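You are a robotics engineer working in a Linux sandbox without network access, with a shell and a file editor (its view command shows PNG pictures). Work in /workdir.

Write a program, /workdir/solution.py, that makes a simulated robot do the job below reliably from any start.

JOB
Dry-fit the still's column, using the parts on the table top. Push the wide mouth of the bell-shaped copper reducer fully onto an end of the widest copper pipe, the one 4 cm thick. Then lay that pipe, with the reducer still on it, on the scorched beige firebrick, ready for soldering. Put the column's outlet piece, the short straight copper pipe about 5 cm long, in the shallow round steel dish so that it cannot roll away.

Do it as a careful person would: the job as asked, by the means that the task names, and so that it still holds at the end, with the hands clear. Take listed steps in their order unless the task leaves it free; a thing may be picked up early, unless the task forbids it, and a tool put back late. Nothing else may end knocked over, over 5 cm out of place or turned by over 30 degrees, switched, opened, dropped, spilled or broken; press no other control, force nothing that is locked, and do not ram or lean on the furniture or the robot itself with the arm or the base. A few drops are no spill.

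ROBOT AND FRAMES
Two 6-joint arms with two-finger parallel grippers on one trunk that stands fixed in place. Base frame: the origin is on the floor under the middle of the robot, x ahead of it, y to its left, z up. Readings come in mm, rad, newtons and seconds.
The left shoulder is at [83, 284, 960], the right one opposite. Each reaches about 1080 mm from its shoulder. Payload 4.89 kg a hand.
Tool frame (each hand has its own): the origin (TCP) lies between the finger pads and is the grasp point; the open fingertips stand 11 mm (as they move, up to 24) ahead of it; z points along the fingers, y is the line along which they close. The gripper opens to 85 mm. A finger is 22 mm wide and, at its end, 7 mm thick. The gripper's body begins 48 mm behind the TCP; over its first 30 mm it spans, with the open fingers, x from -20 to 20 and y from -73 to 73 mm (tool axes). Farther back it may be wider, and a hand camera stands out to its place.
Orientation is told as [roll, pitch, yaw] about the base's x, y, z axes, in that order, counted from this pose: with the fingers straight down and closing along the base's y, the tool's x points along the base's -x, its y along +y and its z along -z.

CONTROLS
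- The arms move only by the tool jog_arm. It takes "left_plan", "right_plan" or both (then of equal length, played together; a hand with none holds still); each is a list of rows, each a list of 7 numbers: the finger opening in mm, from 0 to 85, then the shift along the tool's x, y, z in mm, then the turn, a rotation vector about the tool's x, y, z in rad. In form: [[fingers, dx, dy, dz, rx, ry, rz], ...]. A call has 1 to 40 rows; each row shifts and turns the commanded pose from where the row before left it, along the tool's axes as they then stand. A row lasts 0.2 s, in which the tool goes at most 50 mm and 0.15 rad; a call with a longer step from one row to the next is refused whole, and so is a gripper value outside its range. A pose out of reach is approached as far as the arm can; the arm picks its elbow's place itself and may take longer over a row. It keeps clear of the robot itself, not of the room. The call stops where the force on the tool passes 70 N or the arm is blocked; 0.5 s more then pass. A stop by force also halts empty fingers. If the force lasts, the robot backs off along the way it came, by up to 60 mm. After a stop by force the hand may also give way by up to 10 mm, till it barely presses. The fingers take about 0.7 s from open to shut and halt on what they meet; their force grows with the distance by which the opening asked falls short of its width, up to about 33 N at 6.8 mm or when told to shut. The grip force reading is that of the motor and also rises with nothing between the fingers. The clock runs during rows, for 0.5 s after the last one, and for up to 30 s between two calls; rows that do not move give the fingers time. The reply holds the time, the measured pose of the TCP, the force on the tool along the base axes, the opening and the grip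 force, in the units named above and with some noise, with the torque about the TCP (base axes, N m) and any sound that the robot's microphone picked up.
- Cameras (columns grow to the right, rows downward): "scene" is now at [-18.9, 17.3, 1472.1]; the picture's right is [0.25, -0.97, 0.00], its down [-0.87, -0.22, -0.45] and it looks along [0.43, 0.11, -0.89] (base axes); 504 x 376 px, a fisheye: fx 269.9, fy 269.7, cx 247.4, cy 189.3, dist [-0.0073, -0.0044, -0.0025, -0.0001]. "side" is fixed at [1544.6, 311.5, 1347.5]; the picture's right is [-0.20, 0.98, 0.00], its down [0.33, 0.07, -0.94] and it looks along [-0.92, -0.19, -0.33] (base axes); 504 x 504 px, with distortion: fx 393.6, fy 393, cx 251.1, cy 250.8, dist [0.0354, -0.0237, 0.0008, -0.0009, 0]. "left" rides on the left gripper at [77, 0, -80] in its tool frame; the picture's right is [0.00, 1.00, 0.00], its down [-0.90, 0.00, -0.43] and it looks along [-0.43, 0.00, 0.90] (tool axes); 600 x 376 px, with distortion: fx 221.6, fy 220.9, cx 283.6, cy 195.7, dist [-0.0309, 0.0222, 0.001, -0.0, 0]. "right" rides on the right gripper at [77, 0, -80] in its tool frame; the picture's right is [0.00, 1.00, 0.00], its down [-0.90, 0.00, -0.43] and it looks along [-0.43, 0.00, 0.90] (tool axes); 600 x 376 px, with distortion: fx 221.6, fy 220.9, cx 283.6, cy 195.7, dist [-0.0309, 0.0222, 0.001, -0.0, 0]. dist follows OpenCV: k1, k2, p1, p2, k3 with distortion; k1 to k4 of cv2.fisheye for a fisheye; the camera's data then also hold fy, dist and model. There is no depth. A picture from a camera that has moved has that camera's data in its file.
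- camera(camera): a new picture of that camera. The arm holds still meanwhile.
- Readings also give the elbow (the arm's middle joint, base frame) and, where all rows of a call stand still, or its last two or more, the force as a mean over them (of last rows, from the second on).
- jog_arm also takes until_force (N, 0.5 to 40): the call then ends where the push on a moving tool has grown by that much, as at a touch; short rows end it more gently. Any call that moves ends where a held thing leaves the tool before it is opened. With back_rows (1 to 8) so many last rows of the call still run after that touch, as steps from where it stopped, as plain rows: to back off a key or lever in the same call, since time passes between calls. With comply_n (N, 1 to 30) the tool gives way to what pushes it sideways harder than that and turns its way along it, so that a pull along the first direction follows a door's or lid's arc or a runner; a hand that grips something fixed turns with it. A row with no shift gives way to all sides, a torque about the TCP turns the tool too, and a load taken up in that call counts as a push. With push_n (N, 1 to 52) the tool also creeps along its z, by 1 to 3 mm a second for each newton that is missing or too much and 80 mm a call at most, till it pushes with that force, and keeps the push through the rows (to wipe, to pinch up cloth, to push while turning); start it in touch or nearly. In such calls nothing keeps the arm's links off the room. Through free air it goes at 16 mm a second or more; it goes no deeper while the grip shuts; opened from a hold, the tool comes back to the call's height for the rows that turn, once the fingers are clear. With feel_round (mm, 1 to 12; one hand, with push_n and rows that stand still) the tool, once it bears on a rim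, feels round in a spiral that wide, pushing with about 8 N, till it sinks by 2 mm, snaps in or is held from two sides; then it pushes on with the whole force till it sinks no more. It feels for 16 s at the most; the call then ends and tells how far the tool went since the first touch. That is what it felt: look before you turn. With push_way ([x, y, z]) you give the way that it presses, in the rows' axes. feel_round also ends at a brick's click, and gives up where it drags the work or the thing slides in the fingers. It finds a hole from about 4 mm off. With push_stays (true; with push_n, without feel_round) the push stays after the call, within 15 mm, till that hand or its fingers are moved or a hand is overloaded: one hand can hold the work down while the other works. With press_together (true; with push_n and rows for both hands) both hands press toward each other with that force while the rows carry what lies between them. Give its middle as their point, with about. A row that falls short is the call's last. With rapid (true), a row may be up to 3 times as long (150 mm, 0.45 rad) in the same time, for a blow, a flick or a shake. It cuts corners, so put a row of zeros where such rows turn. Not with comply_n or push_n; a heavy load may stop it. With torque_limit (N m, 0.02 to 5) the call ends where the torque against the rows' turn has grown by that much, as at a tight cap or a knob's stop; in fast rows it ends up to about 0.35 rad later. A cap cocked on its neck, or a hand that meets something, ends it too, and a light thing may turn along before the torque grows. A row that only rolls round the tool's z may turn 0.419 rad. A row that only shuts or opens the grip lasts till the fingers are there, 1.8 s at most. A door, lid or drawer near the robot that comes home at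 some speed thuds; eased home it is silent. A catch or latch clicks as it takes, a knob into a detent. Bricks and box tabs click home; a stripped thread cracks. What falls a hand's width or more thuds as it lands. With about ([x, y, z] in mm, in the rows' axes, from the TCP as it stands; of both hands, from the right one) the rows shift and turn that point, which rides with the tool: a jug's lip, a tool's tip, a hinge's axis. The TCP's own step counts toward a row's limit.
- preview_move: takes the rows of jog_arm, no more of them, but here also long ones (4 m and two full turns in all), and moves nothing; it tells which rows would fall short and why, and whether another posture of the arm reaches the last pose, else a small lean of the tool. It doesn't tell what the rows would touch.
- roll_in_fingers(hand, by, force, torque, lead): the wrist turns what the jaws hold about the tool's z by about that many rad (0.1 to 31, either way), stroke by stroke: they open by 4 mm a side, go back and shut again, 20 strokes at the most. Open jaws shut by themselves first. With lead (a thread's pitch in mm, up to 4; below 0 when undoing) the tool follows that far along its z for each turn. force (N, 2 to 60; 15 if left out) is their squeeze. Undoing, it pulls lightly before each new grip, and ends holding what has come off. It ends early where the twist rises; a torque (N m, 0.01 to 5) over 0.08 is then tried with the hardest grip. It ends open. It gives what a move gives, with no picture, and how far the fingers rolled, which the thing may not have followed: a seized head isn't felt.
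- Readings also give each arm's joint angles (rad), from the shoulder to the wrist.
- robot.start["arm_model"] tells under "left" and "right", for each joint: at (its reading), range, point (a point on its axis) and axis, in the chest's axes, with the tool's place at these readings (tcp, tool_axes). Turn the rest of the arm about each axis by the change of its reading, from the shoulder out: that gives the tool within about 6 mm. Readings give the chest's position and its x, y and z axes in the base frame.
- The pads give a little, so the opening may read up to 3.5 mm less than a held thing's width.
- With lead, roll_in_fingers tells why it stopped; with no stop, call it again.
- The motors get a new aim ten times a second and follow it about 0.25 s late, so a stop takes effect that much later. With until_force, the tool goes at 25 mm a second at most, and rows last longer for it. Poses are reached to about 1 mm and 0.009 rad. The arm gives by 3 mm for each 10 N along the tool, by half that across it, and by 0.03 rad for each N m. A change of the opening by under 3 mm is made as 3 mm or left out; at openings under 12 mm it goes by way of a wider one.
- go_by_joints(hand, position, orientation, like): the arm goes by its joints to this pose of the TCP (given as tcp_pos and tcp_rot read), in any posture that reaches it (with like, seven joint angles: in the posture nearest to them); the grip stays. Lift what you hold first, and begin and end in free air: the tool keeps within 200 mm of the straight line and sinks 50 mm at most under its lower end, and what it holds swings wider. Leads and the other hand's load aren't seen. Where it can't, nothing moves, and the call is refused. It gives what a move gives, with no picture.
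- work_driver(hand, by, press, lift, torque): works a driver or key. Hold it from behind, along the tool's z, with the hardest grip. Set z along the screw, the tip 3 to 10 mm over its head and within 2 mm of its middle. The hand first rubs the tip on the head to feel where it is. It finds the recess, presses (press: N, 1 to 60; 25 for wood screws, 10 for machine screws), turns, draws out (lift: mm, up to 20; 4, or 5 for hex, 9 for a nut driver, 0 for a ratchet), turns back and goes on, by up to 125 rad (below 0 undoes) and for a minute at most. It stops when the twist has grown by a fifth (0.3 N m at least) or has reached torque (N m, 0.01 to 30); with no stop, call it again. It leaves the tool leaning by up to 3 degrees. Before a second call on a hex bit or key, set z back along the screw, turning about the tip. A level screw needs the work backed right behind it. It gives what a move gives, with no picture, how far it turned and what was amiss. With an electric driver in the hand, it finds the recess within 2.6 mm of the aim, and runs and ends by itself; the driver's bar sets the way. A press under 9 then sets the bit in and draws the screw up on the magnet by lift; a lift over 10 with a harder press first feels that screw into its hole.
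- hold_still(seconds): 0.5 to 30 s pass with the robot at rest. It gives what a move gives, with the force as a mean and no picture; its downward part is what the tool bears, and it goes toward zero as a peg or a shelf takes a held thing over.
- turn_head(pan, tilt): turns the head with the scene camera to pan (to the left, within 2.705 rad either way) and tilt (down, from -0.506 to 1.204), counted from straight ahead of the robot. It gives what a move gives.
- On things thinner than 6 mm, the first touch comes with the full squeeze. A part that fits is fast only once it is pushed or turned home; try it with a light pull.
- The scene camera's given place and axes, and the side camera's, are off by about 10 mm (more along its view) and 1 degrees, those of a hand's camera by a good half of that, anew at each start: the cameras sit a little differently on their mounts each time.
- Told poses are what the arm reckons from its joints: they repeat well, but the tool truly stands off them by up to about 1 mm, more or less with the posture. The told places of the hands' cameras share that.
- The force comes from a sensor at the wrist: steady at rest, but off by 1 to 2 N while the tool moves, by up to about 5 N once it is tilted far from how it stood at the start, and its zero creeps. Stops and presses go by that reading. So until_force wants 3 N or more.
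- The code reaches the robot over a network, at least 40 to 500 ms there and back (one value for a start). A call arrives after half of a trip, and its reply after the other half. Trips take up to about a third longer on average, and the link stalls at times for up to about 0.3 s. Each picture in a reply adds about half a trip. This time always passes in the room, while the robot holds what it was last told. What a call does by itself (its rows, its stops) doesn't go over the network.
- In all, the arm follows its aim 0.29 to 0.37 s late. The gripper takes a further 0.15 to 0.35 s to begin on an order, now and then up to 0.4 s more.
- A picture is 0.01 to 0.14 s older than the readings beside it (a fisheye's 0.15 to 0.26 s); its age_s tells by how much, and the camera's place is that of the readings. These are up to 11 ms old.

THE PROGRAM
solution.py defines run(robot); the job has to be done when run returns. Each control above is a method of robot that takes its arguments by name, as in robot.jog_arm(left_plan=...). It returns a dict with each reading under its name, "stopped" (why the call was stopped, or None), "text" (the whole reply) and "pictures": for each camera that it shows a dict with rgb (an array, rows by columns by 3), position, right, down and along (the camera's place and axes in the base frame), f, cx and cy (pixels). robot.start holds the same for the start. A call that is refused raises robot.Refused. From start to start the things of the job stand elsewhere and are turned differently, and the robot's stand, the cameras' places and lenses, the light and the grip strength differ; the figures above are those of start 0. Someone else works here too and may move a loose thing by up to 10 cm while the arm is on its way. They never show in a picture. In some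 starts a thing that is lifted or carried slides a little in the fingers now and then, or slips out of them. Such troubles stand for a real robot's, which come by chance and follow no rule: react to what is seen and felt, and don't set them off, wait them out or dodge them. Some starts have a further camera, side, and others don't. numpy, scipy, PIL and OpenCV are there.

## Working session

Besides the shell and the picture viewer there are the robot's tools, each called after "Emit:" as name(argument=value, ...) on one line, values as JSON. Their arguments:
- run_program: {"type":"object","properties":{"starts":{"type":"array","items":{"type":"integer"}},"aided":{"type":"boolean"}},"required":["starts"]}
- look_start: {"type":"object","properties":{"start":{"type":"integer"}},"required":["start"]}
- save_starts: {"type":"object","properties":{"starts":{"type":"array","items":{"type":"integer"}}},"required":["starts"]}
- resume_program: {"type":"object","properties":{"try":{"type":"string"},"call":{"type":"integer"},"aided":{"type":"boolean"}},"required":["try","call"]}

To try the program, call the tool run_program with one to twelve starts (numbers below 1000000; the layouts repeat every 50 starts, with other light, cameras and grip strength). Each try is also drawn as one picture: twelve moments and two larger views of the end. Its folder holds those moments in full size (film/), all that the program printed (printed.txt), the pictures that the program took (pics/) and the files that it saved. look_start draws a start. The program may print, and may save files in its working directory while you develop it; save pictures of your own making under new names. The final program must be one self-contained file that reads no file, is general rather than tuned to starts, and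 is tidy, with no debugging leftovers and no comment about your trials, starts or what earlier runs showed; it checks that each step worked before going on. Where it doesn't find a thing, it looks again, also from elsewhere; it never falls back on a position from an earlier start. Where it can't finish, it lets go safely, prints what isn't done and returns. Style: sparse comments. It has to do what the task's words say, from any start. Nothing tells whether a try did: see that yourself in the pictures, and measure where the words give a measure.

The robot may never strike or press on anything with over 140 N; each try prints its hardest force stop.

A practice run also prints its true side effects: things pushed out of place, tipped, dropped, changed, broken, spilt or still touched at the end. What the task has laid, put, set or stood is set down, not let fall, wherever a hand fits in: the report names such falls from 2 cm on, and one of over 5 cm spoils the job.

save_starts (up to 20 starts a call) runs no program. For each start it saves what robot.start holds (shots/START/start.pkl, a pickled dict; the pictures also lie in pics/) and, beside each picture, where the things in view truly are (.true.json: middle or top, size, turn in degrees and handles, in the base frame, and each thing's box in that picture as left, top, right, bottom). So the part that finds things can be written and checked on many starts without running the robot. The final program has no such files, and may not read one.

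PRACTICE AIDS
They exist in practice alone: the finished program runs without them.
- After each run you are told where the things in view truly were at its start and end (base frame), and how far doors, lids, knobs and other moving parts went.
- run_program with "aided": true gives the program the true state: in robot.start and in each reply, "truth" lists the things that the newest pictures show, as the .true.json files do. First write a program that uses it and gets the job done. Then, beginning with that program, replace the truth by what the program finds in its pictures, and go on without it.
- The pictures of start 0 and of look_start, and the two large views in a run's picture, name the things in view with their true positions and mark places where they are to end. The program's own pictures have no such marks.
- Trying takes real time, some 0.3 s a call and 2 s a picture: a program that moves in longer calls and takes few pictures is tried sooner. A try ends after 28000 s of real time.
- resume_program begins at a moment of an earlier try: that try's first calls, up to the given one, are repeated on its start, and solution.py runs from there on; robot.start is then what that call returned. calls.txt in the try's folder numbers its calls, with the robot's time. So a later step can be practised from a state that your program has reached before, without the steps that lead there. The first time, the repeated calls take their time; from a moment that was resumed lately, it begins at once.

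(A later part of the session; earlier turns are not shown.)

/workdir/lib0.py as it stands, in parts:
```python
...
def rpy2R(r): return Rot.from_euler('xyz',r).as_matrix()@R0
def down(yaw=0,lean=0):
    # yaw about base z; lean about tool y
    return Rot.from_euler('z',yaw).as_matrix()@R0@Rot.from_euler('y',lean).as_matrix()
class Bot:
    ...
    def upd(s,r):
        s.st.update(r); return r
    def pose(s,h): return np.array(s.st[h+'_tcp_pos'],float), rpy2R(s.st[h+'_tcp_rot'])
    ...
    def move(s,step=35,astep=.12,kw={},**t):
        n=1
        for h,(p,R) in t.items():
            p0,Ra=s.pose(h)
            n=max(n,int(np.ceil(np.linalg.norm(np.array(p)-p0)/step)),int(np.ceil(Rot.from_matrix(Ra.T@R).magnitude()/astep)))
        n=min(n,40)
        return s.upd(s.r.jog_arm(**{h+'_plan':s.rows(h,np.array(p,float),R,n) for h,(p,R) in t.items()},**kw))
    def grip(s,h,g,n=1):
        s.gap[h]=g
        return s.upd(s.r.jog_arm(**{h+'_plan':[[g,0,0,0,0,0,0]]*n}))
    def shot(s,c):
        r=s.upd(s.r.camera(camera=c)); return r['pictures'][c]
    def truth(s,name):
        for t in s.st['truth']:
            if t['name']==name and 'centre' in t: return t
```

View /workdir/tmp/a.png

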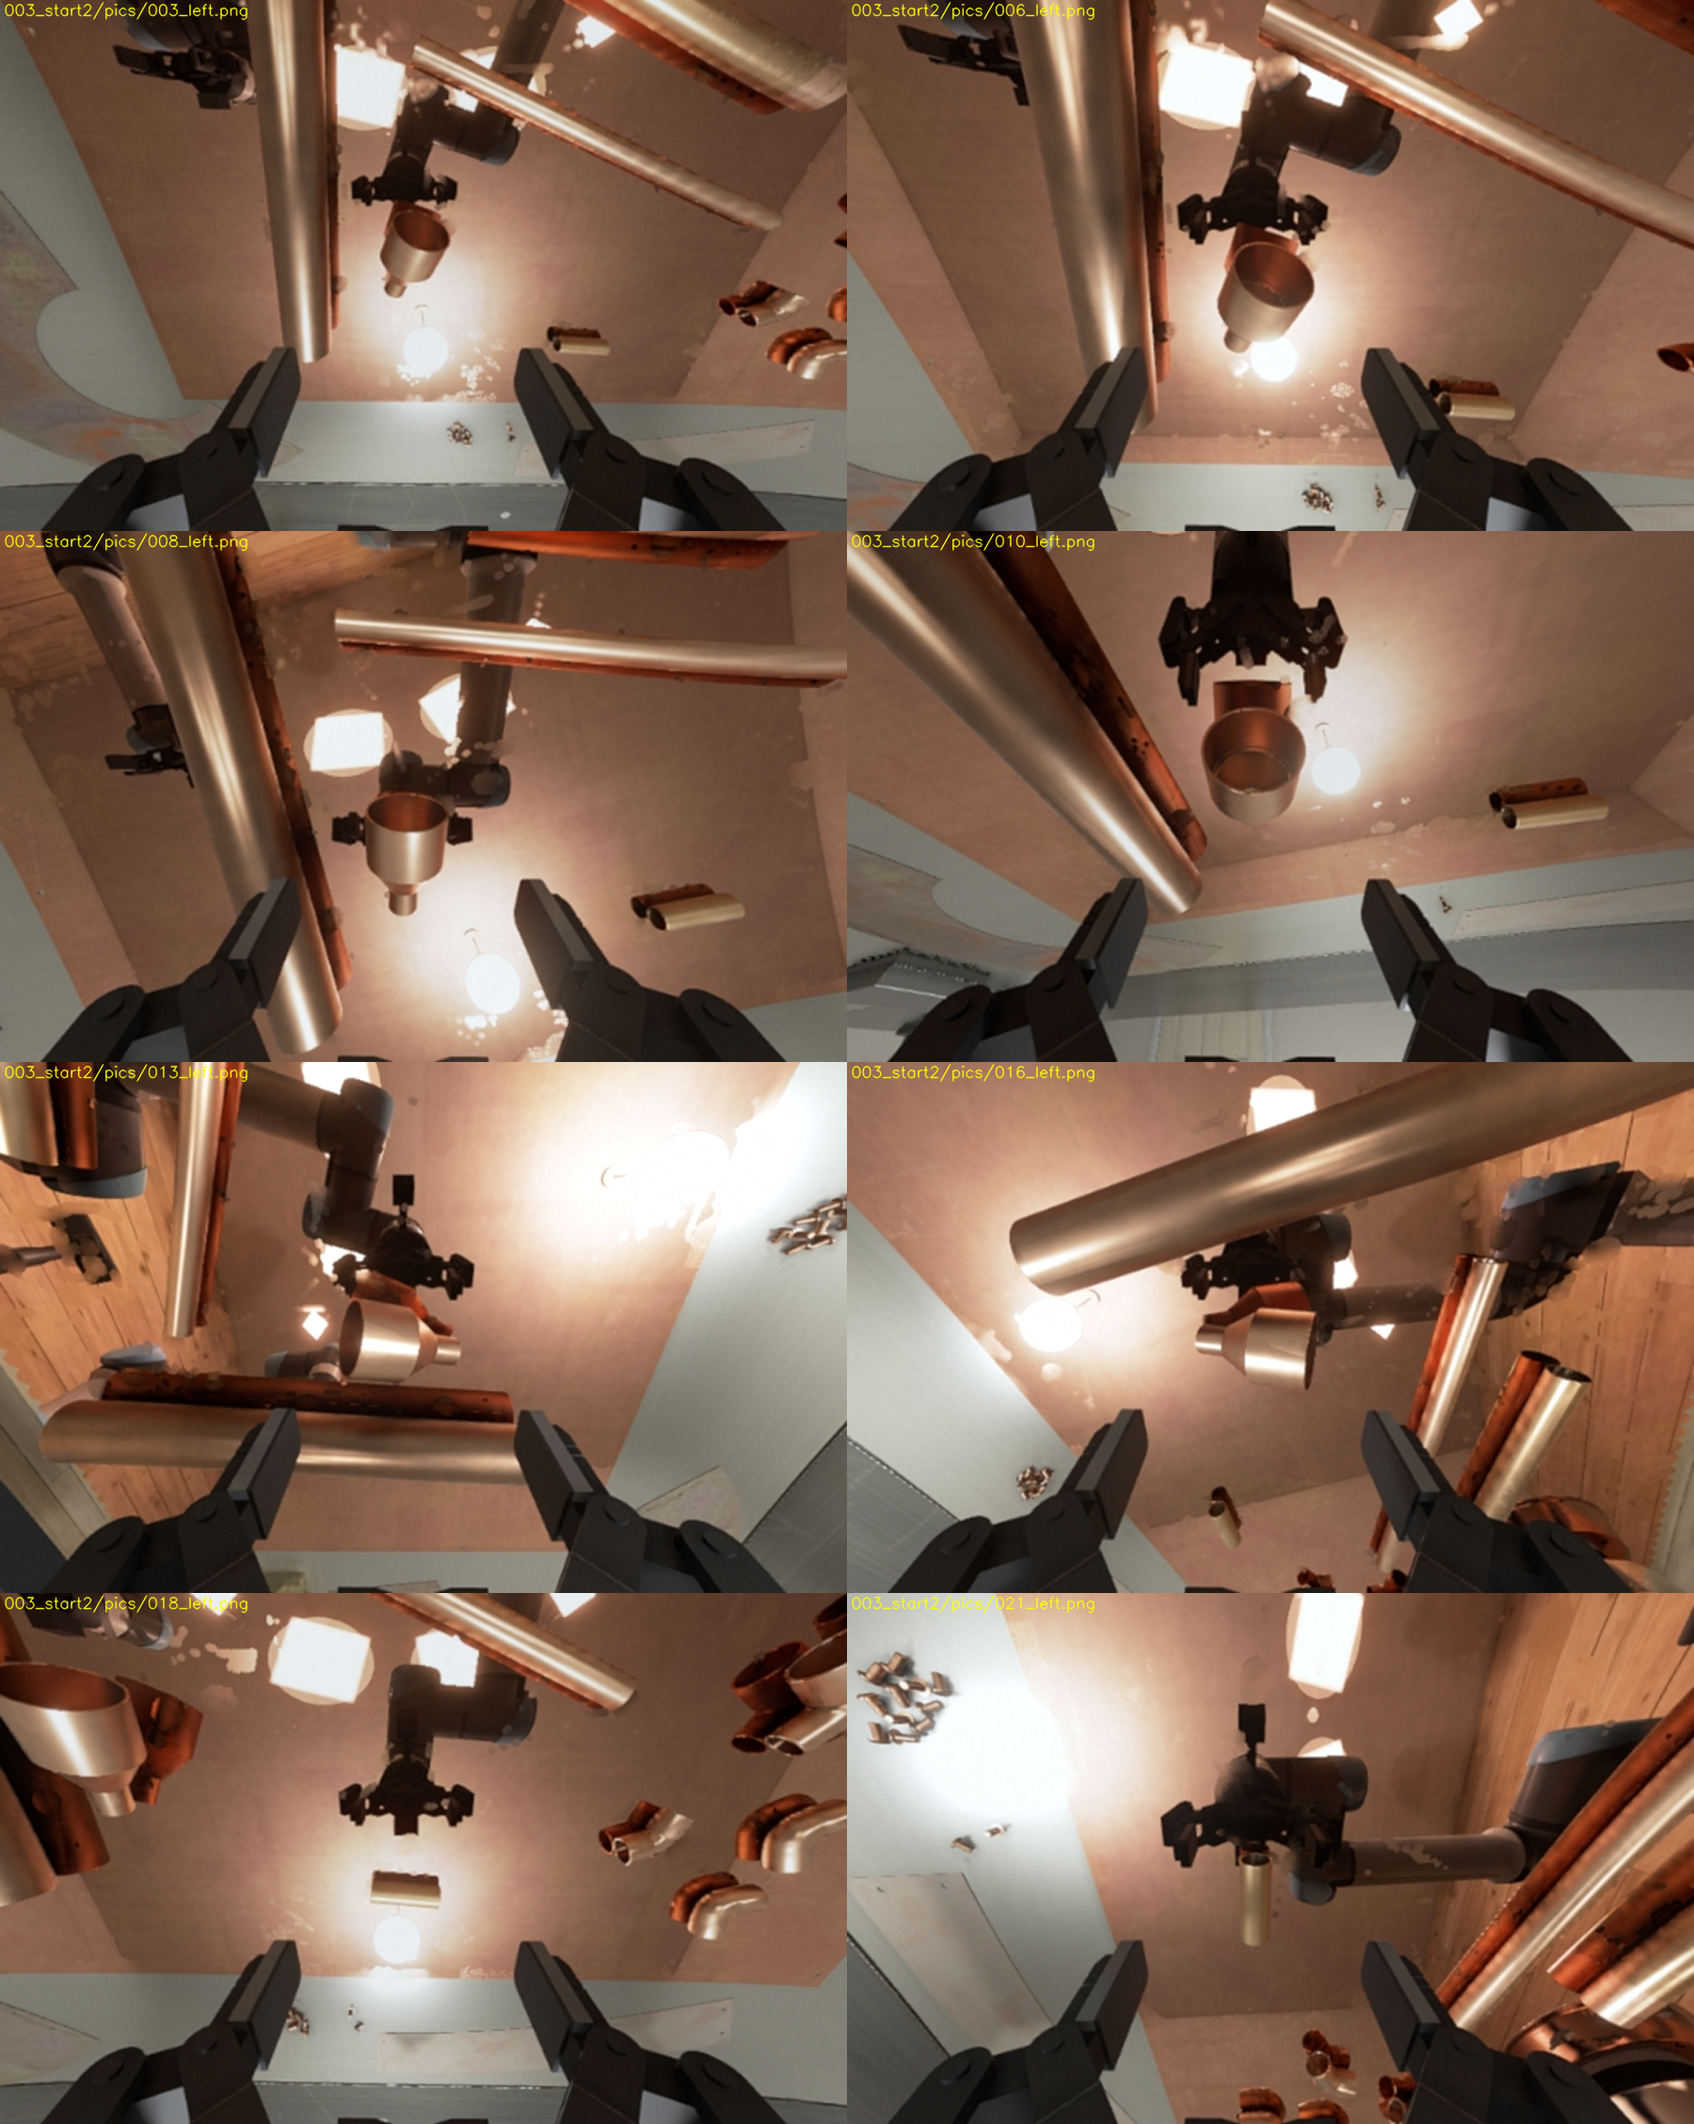

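View /workdir/tmp/b.png

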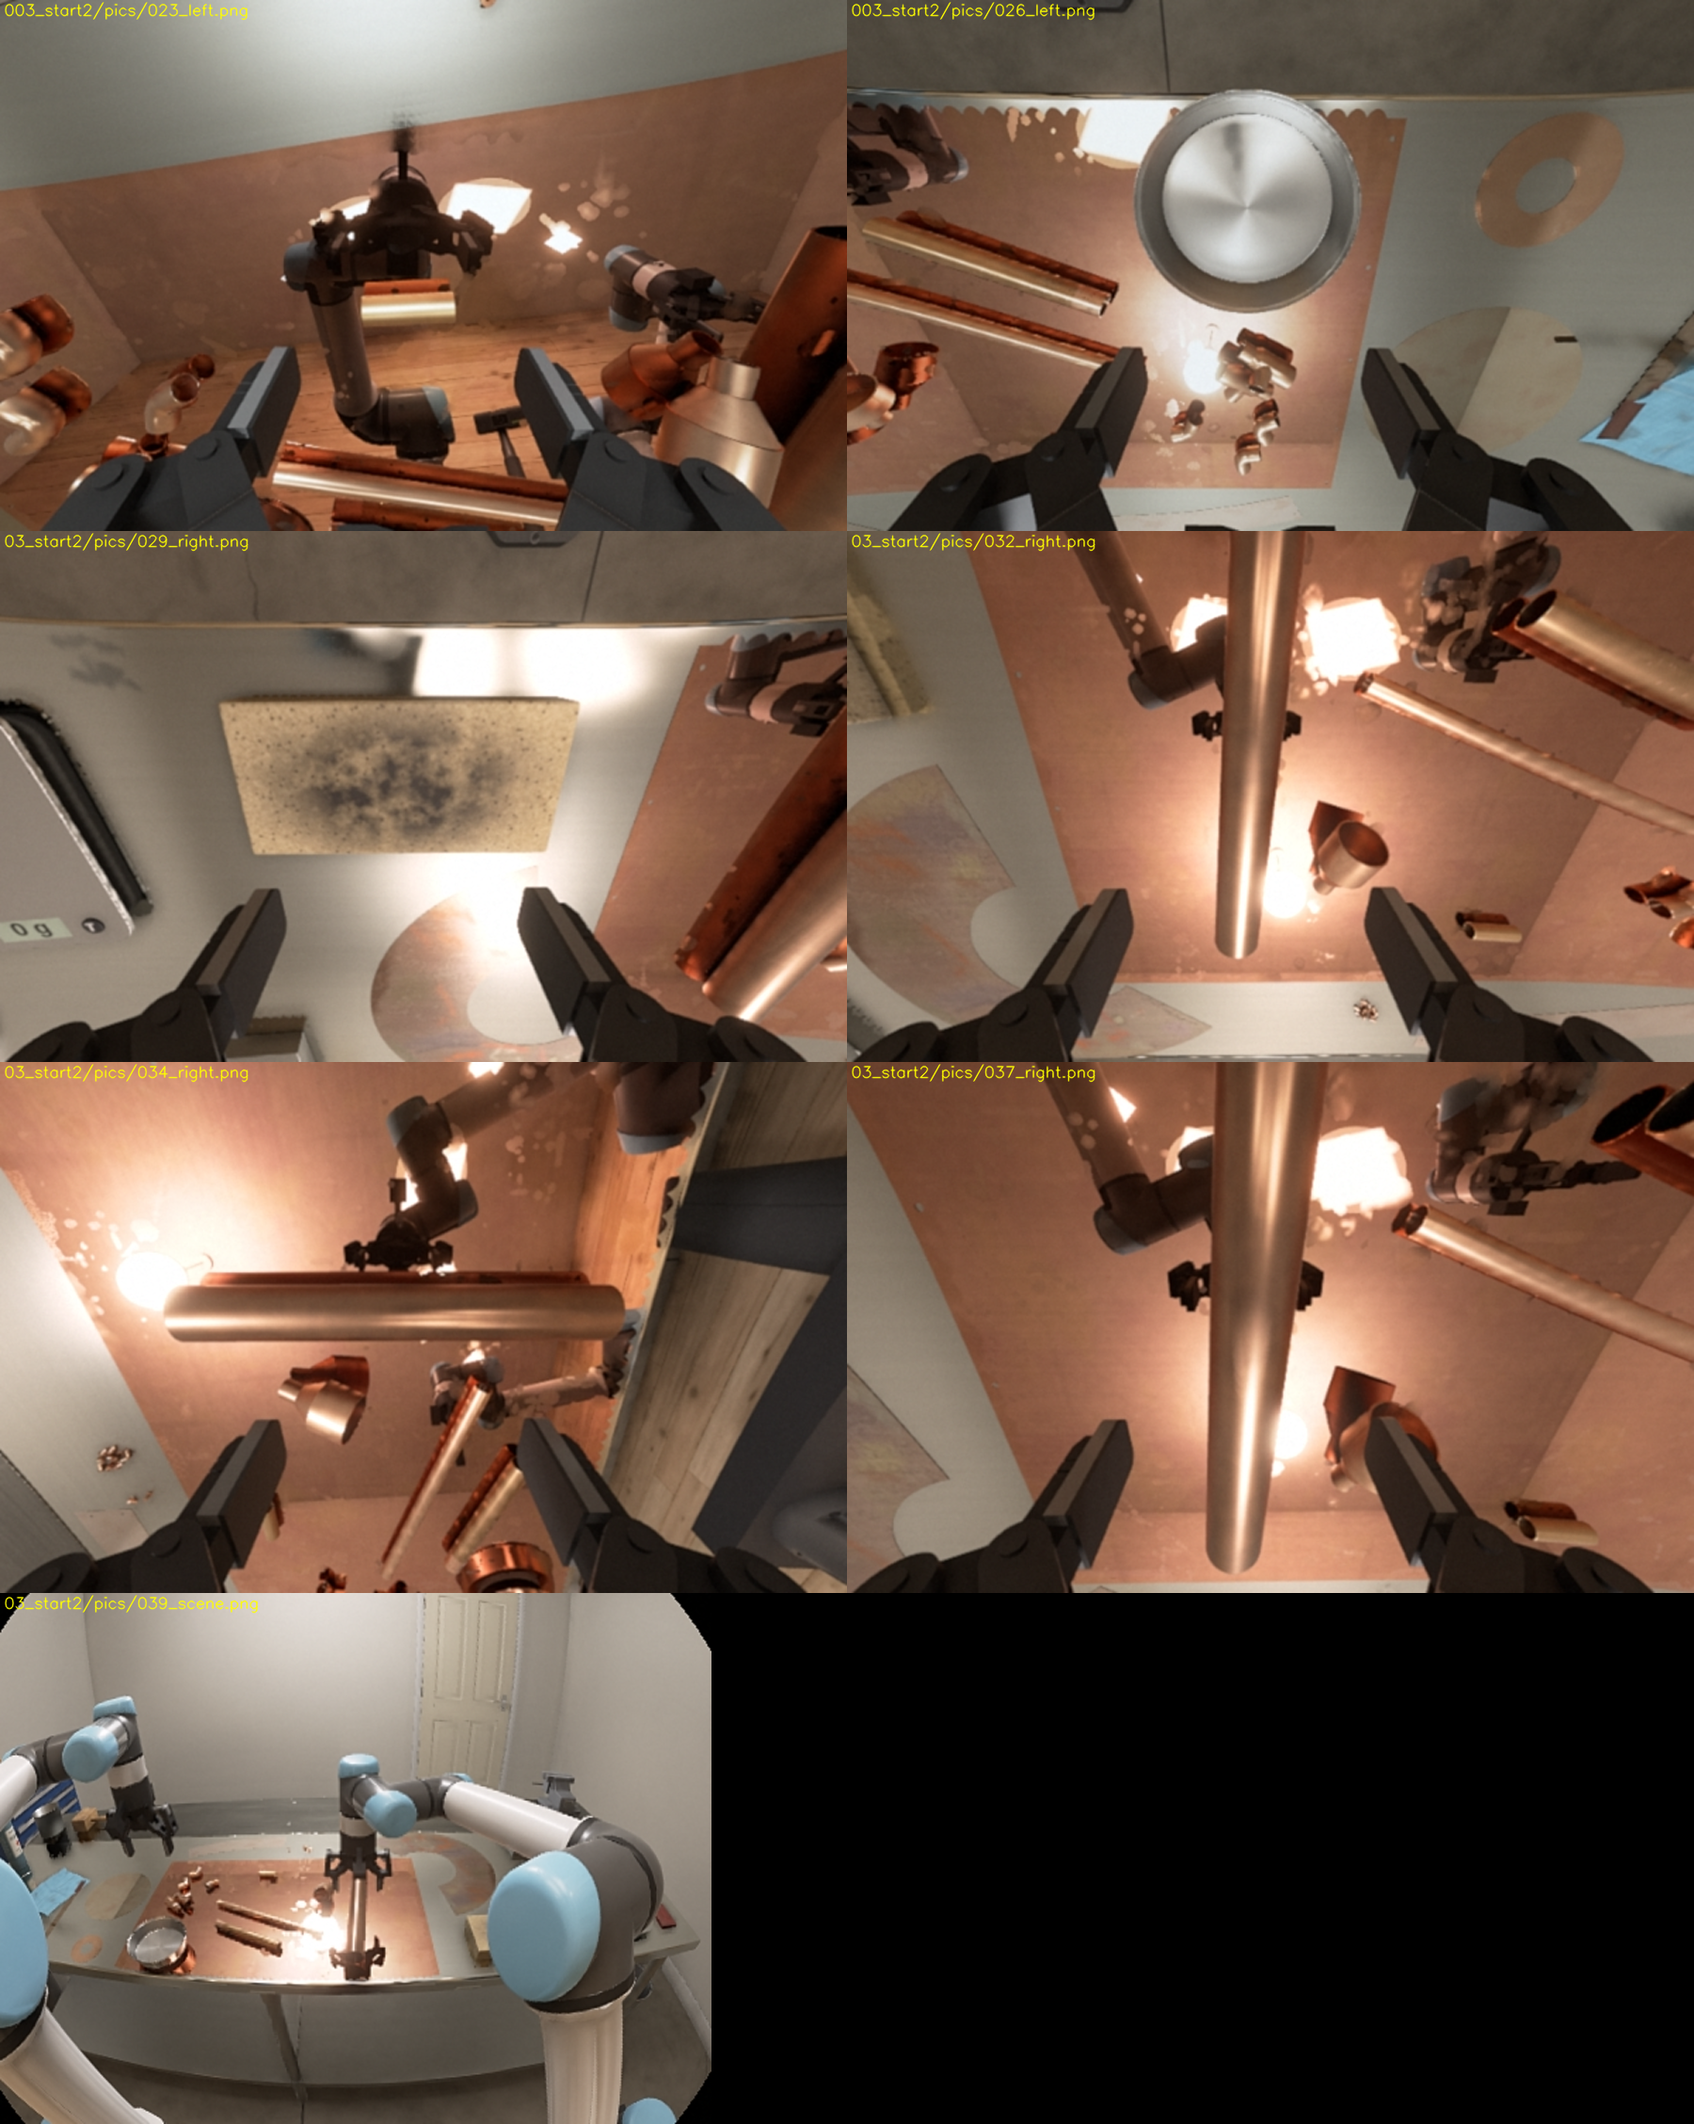

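```bash
cd /workdir; python3 - <<'E'
import pickle,numpy as np
from lib0 import *
np.set_printoptions(precision=2,suppress=True,linewidth=200)
for s in range(0,40):
    d=pickle.load(open(f'shots/{s}/start.pkl','rb'))
    o=[]
    for h in('left','right'):
        p=d['pictures'][h]; R=rpy2R(d[h+'_tcp_rot'])
        a=R.T@p['along']
        o.append(f"{R.T@(p['position']-d[h+'_tcp_pos'])} tilt {np.degrees(np.arctan2(-a[0],a[2])):.1f} f {p['f']} c {p['cx']},{p['cy']} {p['rgb'].shape[:2]}")
    p=d['pictures']['scene']
    print(s,o[0],'|',o[1][:22],'| scene',p['f'],p['model'],p['rgb'].shape[:2])
E
pip list 2>/dev/null | head -30; which gcc g++ cc
```

```text
0 [ 76.1   0.2 -79.5] tilt 25.4 f 221.6 c 283.6,195.7 (376, 600) | [ 75.8  -0.2 -79.8] ti | scene 269.9 fisheye (376, 504)
1 [ 76.44   0.55 -79.65] tilt 25.4 f 221.6 c 283.6,195.7 (376, 600) | [ 76.2    0.35 -79.9 ] | scene 269.9 fisheye (376, 504)
2 [ 77.24   0.71 -79.57] tilt 25.5 f 221.6 c 283.6,195.7 (376, 600) | [ 76.9   0.8 -79.3] ti | scene 269.9 fisheye (376, 504)
3 [ 76.6   0.4 -79.8] tilt 25.4 f 221.6 c 283.6,195.7 (376, 600) | [ 76.44   0.3  -80.15] | scene 269.9 fisheye (376, 504)
4 [ 76.6   -0.05 -79.7 ] tilt 25.4 f 221.6 c 283.6,195.7 (376, 600) | [ 76.7  -0.4 -80. ] ti | scene 269.9 fisheye (376, 504)
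5 [ 77.92   0.7  -79.29] tilt 25.6 f 221.6 c 283.6,195.7 (376, 600) | [ 77.34   0.8  -79.95] | scene 269.9 fisheye (376, 504)
6 [ 76.4   0.6 -79.4] tilt 25.6 f 221.6 c 283.6,195.7 (376, 600) | [ 76.36   0.27 -79.95] | scene 269.9 fisheye (376, 504)
7 [ 76.4   0.1 -79.9] tilt 25.4 f 221.6 c 283.6,195.7 (376, 600) | [ 76.5    0.21 -80.  ] | scene 269.9 fisheye (376, 504)
8 [ 76.3   -0.25 -79.7 ] tilt 25.6 f 221.6 c 283.6,195.7 (376, 600) | [ 76.5   -0.75 -79.8 ] | scene 269.9 fisheye (376, 504)
9 [ 77.5  -0.6 -79.7] tilt 25.5 f 221.6 c 283.6,195.7 (376, 600) | [ 77.4  -0.5 -79.9] ti | scene 269.9 fisheye (376, 504)
10 [ 76.7  -0.6 -79.6] tilt 25.6 f 221.6 c 283.6,195.7 (376, 600) | [ 76.8  -0.7 -79.9] ti | scene 269.9 fisheye (376, 504)
11 [ 77.06  -0.5  -79.75] tilt 25.5 f 221.6 c 283.6,195.7 (376, 600) | [ 77.3  -0.5 -79.8] ti | scene 269.9 fisheye (376, 504)
12 [ 77.4  -0.3 -79.8] tilt 25.5 f 221.6 c 283.6,195.7 (376, 600) | [ 77.44   0.15 -79.66] | scene 269.9 fisheye (376, 504)
13 [ 76.44   0.3  -79.65] tilt 25.3 f 221.6 c 283.6,195.7 (376, 600) | [ 76.1   0.3 -80. ] ti | scene 269.9 fisheye (376, 504)
14 [ 76.8    0.69 -79.5 ] tilt 25.5 f 221.6 c 283.6,195.7 (376, 600) | [ 76.44   1.01 -79.85] | scene 269.9 fisheye (376, 504)
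15 [ 77.     0.25 -79.6 ] tilt 25.6 f 221.6 c 283.6,195.7 (376, 600) | [ 76.9   0.6 -79.9] ti | scene 269.9 fisheye (376, 504)
16 [ 76.4    0.11 -79.7 ] tilt 25.4 f 221.6 c 283.6,195.7 (376, 600) | [ 76.6  -0.1 -80.1] ti | scene 269.9 fisheye (376, 504)
17 [ 76.     0.14 -79.7 ] tilt 25.4 f 221.6 c 283.6,195.7 (376, 600) | [ 76.14  -0.5  -80.05] | scene 269.9 fisheye (376, 504)
18 [ 76.2    0.35 -79.7 ] tilt 25.5 f 221.6 c 283.6,195.7 (376, 600) | [ 75.9  -0.2 -79.9] ti | scene 269.9 fisheye (376, 504)
19 [ 77.3  -0.5 -79.6] tilt 25.4 f 221.6 c 283.6,195.7 (376, 600) | [ 77.7   -0.34 -79.9 ] | scene 269.9 fisheye (376, 504)
20 [ 76.9  -0.4 -79.6] tilt 25.5 f 221.6 c 283.6,195.7 (376, 600) | [ 77.14  -0.6  -79.95] | scene 269.9 fisheye (376, 504)
21 [ 76.6   0.6 -79.6] tilt 25.4 f 221.6 c 283.6,195.7 (376, 600) | [ 76.3   0.3 -79.7] ti | scene 269.9 fisheye (376, 504)
22 [ 77.1  -0.5 -79.5] tilt 25.5 f 221.6 c 283.6,195.7 (376, 600) | [ 77.2  -0.7 -79.7] ti | scene 269.9 fisheye (376, 504)
23 [ 76.44   0.4  -79.75] tilt 25.4 f 221.6 c 283.6,195.7 (376, 600) | [ 76.2    0.15 -80.  ] | scene 269.9 fisheye (376, 504)
24 [ 76.76  -0.7  -79.65] tilt 25.6 f 221.6 c 283.6,195.7 (376, 600) | [ 76.44  -0.7  -79.85] | scene 269.9 fisheye (376, 504)
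25 [ 76.6   0.5 -79. ] tilt 25.4 f 221.6 c 283.6,195.7 (376, 600) | [ 76.8   0.7 -79.6] ti | scene 269.9 fisheye (376, 504)
26 [ 77.4  -0.7 -79.7] tilt 25.6 f 221.6 c 283.6,195.7 (376, 600) | [ 77.84  -0.3  -79.96] | scene 269.9 fisheye (376, 504)
27 [ 77.7   0.3 -79.7] tilt 25.4 f 221.6 c 283.6,195.7 (376, 600) | [ 77.3   0.7 -79.9] ti | scene 269.9 fisheye (376, 504)
28 [ 76.86  -0.5  -79.55] tilt 25.6 f 221.6 c 283.6,195.7 (376, 600) | [ 77.1  -0.8 -79.8] ti | scene 269.9 fisheye (376, 504)
29 [ 76.6   0.2 -79.9] tilt 25.5 f 221.6 c 283.6,195.7 (376, 600) | [ 76.16   0.2  -79.75] | scene 269.9 fisheye (376, 504)
30 [ 77.3   0.6 -79.8] tilt 25.4 f 221.6 c 283.6,195.7 (376, 600) | [ 77.2    0.75 -80.1 ] | scene 269.9 fisheye (376, 504)
31 [ 76.8   0.7 -80. ] tilt 25.5 f 221.6 c 283.6,195.7 (376, 600) | [ 76.5   0.3 -79.9] ti | scene 269.9 fisheye (376, 504)
32 [ 77.06   0.46 -79.55] tilt 25.5 f 221.6 c 283.6,195.7 (376, 600) | [ 77.    0.5 -79.9] ti | scene 269.9 fisheye (376, 504)
33 [ 75.9   0.  -80. ] tilt 25.4 f 221.6 c 283.6,195.7 (376, 600) | [ 76.14  -0.3  -79.85] | scene 269.9 fisheye (376, 504)
34 [ 76.9  -0.5 -79.4] tilt 25.5 f 221.6 c 283.6,195.7 (376, 600) | [ 77.24  -0.8  -79.75] | scene 269.9 fisheye (376, 504)
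35 [ 76.3   0.4 -79.4] tilt 25.4 f 221.6 c 283.6,195.7 (376, 600) | [ 75.9   0.1 -80.1] ti | scene 269.9 fisheye (376, 504)
36 [ 76.3   -0.21 -79.7 ] tilt 25.5 f 221.6 c 283.6,195.7 (376, 600) | [ 76.44  -0.54 -80.05] | scene 269.9 fisheye (376, 504)
37 [ 76.74  -0.5  -79.75] tilt 25.5 f 221.6 c 283.6,195.7 (376, 600) | [ 77.34  -0.6  -80.05] | scene 269.9 fisheye (376, 504)
38 [ 76.3   0.2 -79.7] tilt 25.5 f 221.6 c 283.6,195.7 (376, 600) | [ 76.1  -0.4 -79.9] ti | scene 269.9 fisheye (376, 504)
39 [ 76.7   0.4 -79.7] tilt 25.5 f 221.6 c 283.6,195.7 (376, 600) | [ 76.36   0.2  -79.75] | scene 269.9 fisheye (376, 504)which: no gcc in (/usr/local/sbin:/usr/local/bin:/usr/sbin:/usr/bin:/sbin:/bin)
which: no g++ in (/usr/local/sbin:/usr/local/bin:/usr/sbin:/usr/bin:/sbin:/bin)
which: no cc in (/usr/local/sbin:/usr/local/bin:/usr/sbin:/usr/bin:/sbin:/bin)
```

```bash
cd /workdir; cat > ex2.py <<'E'
def frame(a,up):
    a=a/np.linalg.norm(a); y=np.cross(up,a); y/=np.linalg.norm(y); return np.c_[a,y,np.cross(a,y)]
def show(b,tag,r):
    o=f"{tag}: t={r['time']} stop={r['stopped']}"
    for h in('left','right'):
        o+=f"\n   {h} p={r[h+'_tcp_pos']} r={r[h+'_tcp_rot']} F={r[h+'_wrist_force']} T={r[h+'_ft_torque']} gap={r[h+'_finger_gap']} gf={r[h+'_gripper_force']}"
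    for n in('wide copper pipe','copper reducer coupling'):
        t=b.truth(n)
        if t: o+=f"\n   {n[:12]} {t['centre']} {t['yaw']} {t['tilt']}"
    ex=[l for l in r['text'].split('\n') if not l.startswith(('left','right','time','chest','head'))]
    print(o,ex)
def run(robot):
    b=Bot(robot); Z=np.array([0,0,1.])
    b.move(left=([740,200,1100],down(0)),right=([600,-250,1100],down(0)))
    b.shot('left')
    W=b.truth('wide copper pipe'); Q=b.truth('copper reducer coupling')
    wy=np.radians(W['yaw']+90); qy=np.radians(Q['yaw']+90); t=np.radians(20)
    m=np.array([-np.cos(qy)*np.cos(t),-np.sin(qy)*np.cos(t),np.sin(t)])
    mouth=np.array(Q['centre'])+34*m
    g=mouth-18*m
    RL=down(qy,.17)
    b.gap['left']=62
    b.move(left=(g-RL[:,2]*70,RL)); b.shot('left')
    r=b.move(step=15,left=(g,RL)); show(b,'at red',r); b.shot('left')
    r=b.grip('left',0); show(b,'grip',r); b.shot('left')
    p,R=b.pose('left'); mL=R.T@m; oL=R.T@(mouth-p); print(mL,oL)
    r=b.move(step=15,left=(g+[0,0,60],RL)); b.shot('left'); show(b,'lift',r)
    r=b.move(left=([650,200,1000],down(np.pi/2,-.17))); b.shot('left'); show(b,'away',r)
    u=np.array([np.cos(wy),np.sin(wy),0]); c=np.array(W['centre']); c[2]=911.4
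    RR=down(wy,-.26)
    b.move(right=(c-RR[:,2]*70,RR)); b.shot('right')
    r=b.move(step=15,right=(c,RR)); show(b,'at pipe',r); b.shot('right')
    r=b.grip('right',0); show(b,'grip',r); b.shot('right')
    p,R=b.pose('right'); uR=R.T@u; oR=R.T@(c+154.5*u-p); print(uR,oR)
    r=b.move(step=15,right=(c+[0,0,60],RR)); b.shot('right'); show(b,'lift',r)
    r=b.upd(robot.hold_still(seconds=1)); show(b,'still',r)
    RR=down(np.pi/2,-.26)
    r=b.move(step=25,astep=.08,right=([650,-150,975],RR)); b.shot('right'); show(b,'posed',r)
    p,R=b.pose('right'); e=p+R@oR; u=R@uR
    RL=down(np.pi/2,-(t-.17))
    print('mouth dir',RL@mL,u)
    for d in (60,25,8):
        r=b.move(step=20,left=(e+u*d-RL@oL,RL)); b.shot('left'); b.shot('right'); show(b,f'gap {d}',r)
    b.shot('side'); b.shot('scene')
    for k in range(14):
        r=b.move(step=2,left=(e+u*(5-3*k)-RL@oL,RL),kw=dict(until_force=25)); show(b,f'in {5-3*k}',r)
        if k%3==0: b.shot('left')
        if r['stopped']: break
    b.shot('left');b.shot('side')
    r=b.upd(robot.hold_still(seconds=1)); show(b,'still',r)
E
cat lib0.py ex2.py > solution.py
```

```text
(no output)
```

Emit:
run_program(starts=[2], aided=true)

```text
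start 2: the program ran to its end; ended at 58 s after 56 calls; force stops 0; side effects: column pipe is still touched; reducer is still touched; picture: runs/004_start2/film.png
truly, at the start (base frame, mm): wide copper pipe middle [703.0, -13.0, 911.0], turned -94.0 degrees; firebrick top [600.0, -380.0, 922.0], turned 90.0 degrees; short copper pipe middle [864.0, 230.0, 898.0], turned -5.0 degrees; steel parts dish middle [573.0, 447.0, 912.0], turned 98.0 degrees; first bend of the large copper sheet middle [728.0, -150.0, 890.0], turned to -0.0 degrees (shut 0.0, open 45.0); firebrick middle [600.0, -380.0, 906.0], turned 90.0 degrees; medium copper pipe middle [626.0, 242.0, 901.0], turned -23.0 degrees; second bend of the large copper sheet middle [728.0, -93.0, 890.0], turned to -0.0 degrees (shut 0.0, open 45.0); third bend of the large copper sheet middle [728.0, -36.0, 890.0], turned to 0.0 degrees (shut 0.0, open 45.0); 29 cm thin copper pipe middle [688.0, 204.0, 898.0], turned -22.0 degrees; fourth bend of the large copper sheet middle [728.0, 21.0, 890.0], turned to -0.0 degrees (shut 0.0, open 45.0); seventh bend of the large copper sheet middle [728.0, 247.0, 890.0], turned to 0.0 degrees (shut 0.0, open 45.0); eighth bend of the large copper sheet middle [728.0, 304.0, 890.0], turned to -0.0 degrees (shut 0.0, open 45.0); large copper sheet middle [728.0, 191.0, 890.0], turned 90.0 degrees; ninth bend of the large copper sheet middle [728.0, 361.0, 890.0], turned to -0.0 degrees (shut 0.0, open 45.0); copper reducer coupling middle [774.0, 64.0, 911.0], turned -109.0 degrees
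truly, at the end (base frame, mm): wide copper pipe middle [651.0, -156.0, 971.0], turned 0.0 degrees; firebrick top [600.0, -380.0, 922.0], turned 90.0 degrees; short copper pipe middle [864.0, 230.0, 898.0], turned -5.0 degrees; steel parts dish middle [573.0, 447.0, 912.0], turned 98.0 degrees; copper reducer coupling middle [650.0, 6.0, 968.0], turned 0.0 degrees; third bend of the large copper sheet middle [728.0, -36.0, 890.0], turned to 0.0 degrees (shut 0.0, open 45.0); first bend of the large copper sheet middle [728.0, -150.0, 890.0], turned to -0.0 degrees (shut 0.0, open 45.0); fourth bend of the large copper sheet middle [728.0, 21.0, 890.0], turned to -0.0 degrees (shut 0.0, open 45.0); second bend of the large copper sheet middle [728.0, -93.0, 890.0], turned to -0.0 degrees (shut 0.0, open 45.0); fifth bend of the large copper sheet middle [728.0, 77.0, 890.0], turned to -0.0 degrees (shut 0.0, open 45.0); sixth bend of the large copper sheet middle [728.0, 134.0, 890.0], turned to 0.0 degrees (shut 0.0, open 45.0); 29 cm thin copper pipe middle [688.0, 204.0, 898.0], turned -22.0 degrees; large copper sheet middle [728.0, 191.0, 890.0], turned 90.0 degrees; firebrick middle [600.0, -380.0, 906.0], turned 90.0 degrees; medium copper pipe middle [626.0, 242.0, 901.0], turned -23.0 degrees; seventh bend of the large copper sheet middle [728.0, 247.0, 890.0], turned to 0.0 degrees (shut 0.0, open 45.0)
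truly, parts that move: first bend of the large copper sheet turns from 0 (shut) to 45 (open) degrees: -0 at the start, -0 to -0 on the way, -0 at the end; second bend of the large copper sheet turns from 0 (shut) to 45 (open) degrees: -0 at the start, -0 to -0 on the way, -0 at the end; third bend of the large copper sheet turns from 0 (shut) to 45 (open) degrees: 0 at the start, 0 to 0 on the way, 0 at the end; fourth bend of the large copper sheet turns from 0 (shut) to 45 (open) degrees: -0 at the start, -0 to -0 on the way, -0 at the end; seventh bend of the large copper sheet turns from 0 (shut) to 45 (open) degrees: 0 at the start, 0 to 0 on the way, 0 at the end; eighth bend of the large copper sheet turns from 0 (shut) to 45 (open) degrees: -0 at the start, -0 to -0 on the way, -0 at the end; ninth bend of the large copper sheet turns from 0 (shut) to 45 (open) degrees: -0 at the start, -0 to -0 on the way, -0 at the end; sixth bend of the large copper sheet turns from 0 (shut) to 45 (open) degrees: 0 at the start, 0 to 0 on the way, 0 at the end
.0 90
   copper reduc [650.0, 20.0, 969.0] 0.0 93 []
in -19: t=49.9 stop=None
   left p=[649.3, 0.7, 969.3] r=[0.0, -0.173, 1.56] F=[0.6, 5.8, -1.3] T=[0.13, 0.22, -0.07] gap=43.9 gf=28.6
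   right p=[650.9, -152.1, 975.8] r=[0.002, -0.249, 1.578] F=[-0.4, -5.6, -4.8] T=[-0.26, -0.17, 0.1] gap=40.3 gf=27.8
   wide copper  [651.0, -156.0, 970.0] 0.0 90
   copper reduc [650.0, 21.0, 968.0] 0.0 93 []
in -22: t=50.8 stop=None
   left p=[650.0, -0.6, 969.3] r=[0.005, -0.18, 1.574] F=[-0.1, 4.4, -1.6] T=[0.13, 0.09, 0.0] gap=43.9 gf=28.4
   right p=[651.0, -151.6, 975.9] r=[0.002, -0.252, 1.574] F=[0.0, -4.4, -4.2] T=[-0.15, -0.11, -0.06] gap=40.3 gf=27.3
   wide copper  [651.0, -155.0, 971.0] 0.0 90
   copper reduc [650.0, 19.0, 969.0] 0.0 93 []
in -25: t=52.2 stop=None
   left p=[650.5, -2.2, 968.7] r=[-0.002, -0.178, 1.576] F=[-0.5, 7.5, -1.1] T=[0.16, 0.11, -0.01] gap=43.9 gf=28.0
   right p=[651.4, -152.7, 975.8] r=[0.0, -0.246, 1.573] F=[0.2, -6.9, -4.5] T=[-0.34, -0.16, -0.09] gap=40.3 gf=28.3
   wide copper  [651.0, -156.0, 970.0] 0.0 90
   copper reduc [651.0, 18.0, 968.0] 0.0 93 []
in -28: t=53.5 stop=None
   left p=[649.6, -6.2, 968.2] r=[0.002, -0.181, 1.569] F=[1.0, 6.6, -2.2] T=[0.23, 0.2, 0.09] gap=43.9 gf=28.0
   right p=[650.8, -152.1, 975.9] r=[0.002, -0.246, 1.576] F=[-0.7, -6.3, -3.9] T=[-0.26, -0.12, 0.0] gap=40.3 gf=27.2
   wide copper  [651.0, -156.0, 971.0] 0.0 91
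   copper reduc [650.0, 14.0, 968.0] 0.0 93 []
in -31: t=54.7 stop=None
   left p=[650.0, -8.7, 968.8] r=[0.002, -0.183, 1.569] F=[0.5, 10.4, -2.9] T=[0.26, 0.19, 0.01] gap=43.9 gf=27.9
   right p=[651.4, -153.9, 976.4] r=[0.0, -0.246, 1.576] F=[-0.3, -10.5, -3.5] T=[-0.16, -0.12, -0.01] gap=40.3 gf=27.5
   wide copper  [651.0, -157.0, 971.0] 0.0 91
   copper reduc [651.0, 11.0, 968.0] 0.0 93 []
in -34: t=56.0 stop=None
   left p=[649.6, -13.9, 968.6] r=[-0.005, -0.178, 1.571] F=[0.7, 7.6, -2.8] T=[0.22, 0.18, 0.02] gap=43.9 gf=28.0
   right p=[651.0, -152.4, 976.6] r=[0.0, -0.25, 1.578] F=[-0.9, -7.0, -2.9] T=[-0.18, -0.16, 0.08] gap=40.3 gf=27.9
   wide copper  [651.0, -156.0, 971.0] 0.0 91
   copper reduc [650.0, 6.0, 968.0] 0.0 92 []
still: t=58.0 stop=None
   left p=[649.6, -14.0, 968.6] r=[-0.005, -0.178, 1.571] F=[1.0, 7.3, -2.9] T=[0.26, 0.17, 0.04] gap=43.9 gf=27.8
   right p=[651.0, -152.4, 976.6] r=[0.0, -0.25, 1.578] F=[-1.0, -7.2, -2.8] T=[-0.12, -0.14, 0.04] gap=40.3 gf=28.1
   wide copper  [651.0, -156.0, 971.0] 0.0 91
   copper reduc [650.0, 6.0, 968.0] 0.0 92 []
```

```bash
cd /workdir; head -92 runs/004_start2/printed.txt | cut -c1-170; ls runs/004_start2/pics/*.png | xargs -n1 basename | tr '\n' ' '
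```

```text
at red: t=8.4 stop=None
   left p=[759.1, 69.1, 916.1] r=[-0.002, 0.168, -0.333] F=[0.6, 0.0, 0.0] T=[-0.01, 0.1, 0.01] gap=62.3 gf=0.0
   right p=[599.6, -249.6, 1099.5] r=[0.0, 0.0, 0.0] F=[-0.4, 1.0, -0.1] T=[-0.14, -0.06, 0.01] gap=85.3 gf=0.0
   wide copper  [703.0, -13.0, 911.0] -94.0 90
   copper reduc [774.0, 64.0, 911.0] -109.0 110 []
grip: t=10.8 stop=None
   left p=[759.2, 68.9, 916.0] r=[-0.002, 0.167, -0.33] F=[0.7, -0.4, 0.0] T=[0.06, 0.13, 0.02] gap=43.9 gf=28.4
   right p=[599.6, -249.6, 1099.5] r=[0.0, 0.0, 0.0] F=[-0.6, 1.2, -0.1] T=[-0.16, -0.09, 0.02] gap=85.3 gf=0.2
   wide copper  [704.0, -12.0, 911.0] -94.0 90
   copper reduc [774.0, 64.0, 911.0] -109.0 110 []
[ 0.98347054  0.00115318 -0.18106454] [17.23451604  0.20411543 -3.81739843]
lift: t=12.7 stop=None
   left p=[759.5, 69.2, 976.7] r=[0.007, 0.171, -0.33] F=[0.7, -0.2, -1.4] T=[0.03, 0.12, -0.02] gap=43.9 gf=29.3
   right p=[599.7, -249.6, 1099.4] r=[0.0, 0.0, 0.0] F=[-0.4, 0.6, -0.2] T=[-0.09, -0.07, 0.01] gap=85.3 gf=0.1
   wide copper  [704.0, -11.0, 911.0] -95.0 90
   copper reduc [774.0, 64.0, 971.0] -109.0 110 []
away: t=17.1 stop=None
   left p=[650.7, 199.8, 999.4] r=[0.006, -0.163, 1.573] F=[0.7, 0.1, -2.0] T=[-0.01, 0.12, 0.02] gap=43.9 gf=28.6
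   right p=[599.8, -249.6, 1099.4] r=[0.0, 0.0, 0.0] F=[-0.6, 0.3, -0.6] T=[-0.03, -0.09, 0.01] gap=85.3 gf=0.2
   wide copper  [704.0, -11.0, 911.0] -95.0 90
   copper reduc [651.0, 216.0, 999.0] 0.0 91 []
at pipe: t=21.7 stop=None
   left p=[650.2, 199.5, 999.4] r=[0.006, -0.163, 1.573] F=[0.1, 0.0, -1.8] T=[0.0, 0.04, 0.0] gap=43.9 gf=28.8
   right p=[703.4, -13.0, 912.5] r=[0.0, -0.267, -0.077] F=[-0.3, -0.3, -1.3] T=[0.01, -0.11, -0.01] gap=85.3 gf=0.0
   wide copper  [704.0, -11.0, 911.0] -95.0 90
   copper reduc [651.0, 216.0, 999.0] 0.0 91 []
grip: t=24.0 stop=None
   left p=[650.1, 199.3, 999.5] r=[0.006, -0.163, 1.573] F=[0.8, -0.1, -1.9] T=[0.02, 0.13, 0.01] gap=43.9 gf=28.9
   right p=[703.5, -13.1, 915.8] r=[0.0, -0.267, -0.075] F=[-0.1, 0.2, 5.1] T=[-0.07, 0.12, -0.21] gap=40.3 gf=27.8
   wide copper  [704.0, -13.0, 911.0] -95.0 90
   copper reduc [651.0, 216.0, 999.0] 0.0 91 []
[-0.96455378  0.00518681  0.26383538] [-147.37451229    0.86361566   44.87313421]
lift: t=25.7 stop=None
   left p=[650.3, 199.3, 999.3] r=[0.006, -0.163, 1.573] F=[0.2, 0.2, -1.8] T=[-0.03, 0.04, -0.01] gap=43.9 gf=29.0
   right p=[702.6, -13.3, 967.7] r=[0.007, -0.26, -0.072] F=[0.3, -0.5, -5.6] T=[0.05, -0.01, -0.01] gap=40.3 gf=28.3
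   wide copper  [703.0, -13.0, 963.0] -94.0 90
   copper reduc [651.0, 216.0, 999.0] 0.0 91 []
still: t=27.5 stop=None
   left p=[650.3, 199.3, 999.4] r=[0.006, -0.163, 1.573] F=[0.6, 0.2, -1.6] T=[-0.03, 0.11, 0.0] gap=43.9 gf=28.6
   right p=[702.7, -13.2, 967.5] r=[0.007, -0.262, -0.072] F=[0.5, -0.5, -5.7] T=[0.06, 0.0, 0.0] gap=40.3 gf=27.8
   wide copper  [703.0, -13.0, 963.0] -94.0 90
   copper reduc [651.0, 216.0, 999.0] 0.0 91 []
posed: t=32.5 stop=None
   left p=[650.3, 199.3, 999.4] r=[0.006, -0.163, 1.573] F=[0.3, 0.0, -2.0] T=[0.0, 0.05, 0.01] gap=43.9 gf=28.3
   right p=[650.6, -150.1, 975.8] r=[0.002, -0.253, 1.571] F=[0.1, 0.7, -4.2] T=[-0.09, 0.01, 0.01] gap=40.3 gf=27.4
   wide copper  [651.0, -150.0, 971.0] 0.0 91
   copper reduc [651.0, 216.0, 999.0] 0.0 91 []
mouth dir [-0.00115318 -0.99999483  0.00300304] [-0.00591812  0.99988464 -0.0139888 ]
gap 60: t=34.8 stop=None
   left p=[649.5, 81.3, 967.2] r=[-0.009, -0.182, 1.567] F=[-0.1, 0.2, -1.8] T=[0.0, 0.03, 0.03] gap=43.9 gf=28.6
   right p=[650.6, -150.0, 975.6] r=[0.002, -0.251, 1.571] F=[0.2, 1.0, -4.3] T=[-0.13, 0.02, 0.0] gap=40.3 gf=27.6
   wide copper  [651.0, -150.0, 971.0] 0.0 91
   copper reduc [650.0, 97.0, 967.0] 0.0 90 []
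gap 25: t=36.4 stop=None
   left p=[649.6, 47.0, 968.0] r=[0.005, -0.18, 1.572] F=[0.1, 0.7, -1.8] T=[-0.12, 0.05, 0.02] gap=43.9 gf=28.2
   right p=[650.6, -150.0, 975.7] r=[0.002, -0.251, 1.571] F=[0.2, 0.7, -4.3] T=[-0.1, 0.03, 0.01] gap=40.3 gf=27.9
   wide copper  [651.0, -150.0, 971.0] 0.0 91
   copper reduc [650.0, 63.0, 968.0] 0.0 90 []
gap 8: t=37.8 stop=None
   left p=[650.0, 29.3, 968.8] r=[0.005, -0.18, 1.572] F=[0.1, 0.4, -2.0] T=[-0.03, 0.07, 0.01] gap=43.9 gf=28.8
   right p=[650.6, -149.8, 975.7] r=[0.002, -0.251, 1.571] F=[-0.2, 1.1, -4.1] T=[-0.15, -0.02, 0.0] gap=40.3 gf=27.5
   wide copper  [651.0, -150.0, 971.0] 0.0 91
   copper reduc [651.0, 45.0, 969.0] 0.0 90 []
in 5: t=39.6 stop=None
   left p=[649.6, 26.2, 968.3] r=[-0.004, -0.18, 1.574] F=[0.1, 0.3, -1.7] T=[-0.02, 0.06, 0.01] gap=43.9 gf=28.8
   right p=[650.6, -150.0, 975.6] r=[0.002, -0.251, 1.571] F=[0.1, 1.0, -4.2] T=[-0.13, 0.01, -0.01] gap=40.3 gf=27.2
   wide copper  [651.0, -150.0, 971.0] 0.0 91
   copper reduc [650.0, 42.0, 968.0] 0.0 90 []
in 2: t=41.0 stop=None
   left p=[650.4, 24.1, 968.8] r=[-0.004, -0.18, 1.566] F=[0.0, 0.6, -1.8] T=[-0.08, 0.03, 0.01] gap=43.9 gf=28.6
   right p=[650.6, -150.0, 975.7] r=[0.002, -0.251, 1.571] F=[0.0, 1.0, -4.0] T=[-0.13, 0.01, 0.0] gap=40.3 gf=28.4
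   wide copper  [651.0, -150.0, 971.0] 0.0 91
   copper reduc [651.0, 40.0, 969.0] 0.0 90 []
in -1: t=42.1 stop=None
   left p=[649.3, 21.2, 968.2] r=[0.005, -0.176, 1.574] F=[0.9, 3.7, -1.5] T=[-0.11, 0.12, 0.05] gap=43.9 gf=28.5
   right p=[650.8, -151.4, 975.6] r=[0.002, -0.251, 1.571] F=[-0.3, -2.7, -4.6] T=[-0.11, 0.0, 0.02] gap=40.3 gf=27.6
   wide copper  [651.0, -151.0, 971.0] 0.0 91
   copper reduc [650.0, 37.0, 968.0] 0.0 90 []
in -4: t=43.2 stop=None
   left p=[650.5, 19.4, 968.7] r=[-0.002, -0.174, 1.569] F=[-0.2, 8.8, -1.8] T=[-0.21, 0.04, 0.04] gap=43.9 gf=28.3
   right p=[651.2, -153.2, 975.7] r=[0.002, -0.252, 1.565] F=[0.6, -7.1, -4.4] T=[-0.1, 0.05, -0.08] gap=40.3 gf=27.5
   wide copper  [651.0, -153.0, 971.0] 0.0 91
   copper reduc [651.0, 35.0, 969.0] 0.0 90 []
in -7: t=44.8 stop=None
   left p=[650.2, 16.8, 968.3] r=[0.0, -0.183, 1.576] F=[0.9, 14.9, -1.8] T=[-0.14, 0.09, 0.15] gap=43.9 gf=28.8
   right p=[651.4, -155.3, 975.9] r=[0.002, -0.25, 1.567] F=[-1.0, -13.9, -4.0] T=[-0.1, -0.05, -0.02] gap=40.3 gf=28.3
   wide copper  [651.0, -155.0, 971.0] 0.0 91
   copper reduc [651.0, 33.0, 968.0] 1.0 91 []
in -10: t=46.1 stop=None
   left p=[650.3, 14.0, 968.0] r=[0.0, -0.188, 1.574] F=[1.0, 22.5, -2.1] T=[0.02, 0.07, 0.27] gap=43.9 gf=28.7
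   right p=[651.9, -158.1, 976.5] r=[0.003, -0.244, 1.567] F=[-0.4, -20.7, -2.9] T=[-0.38, 0.03, -0.12] gap=40.3 gf=27.2
   wide copper  [652.0, -158.0, 972.0] 0.0 91
000_left.png 000_right.png 000_scene.png 000_side.png 002_left.png 005_left.png 007_left.png 009_left.png 012_left.png 014_left.png 017_right.png 019_right.png 021_right.png 024_right.png 028_right.png 030_left.png 031_right.png 033_left.png 034_right.png 037_left.png 038_right.png 039_side.png 040_scene.png 042_left.png 046_left.png 051_left.png 056_left.png 060_left.png 063_left.png 064_side.png 
```

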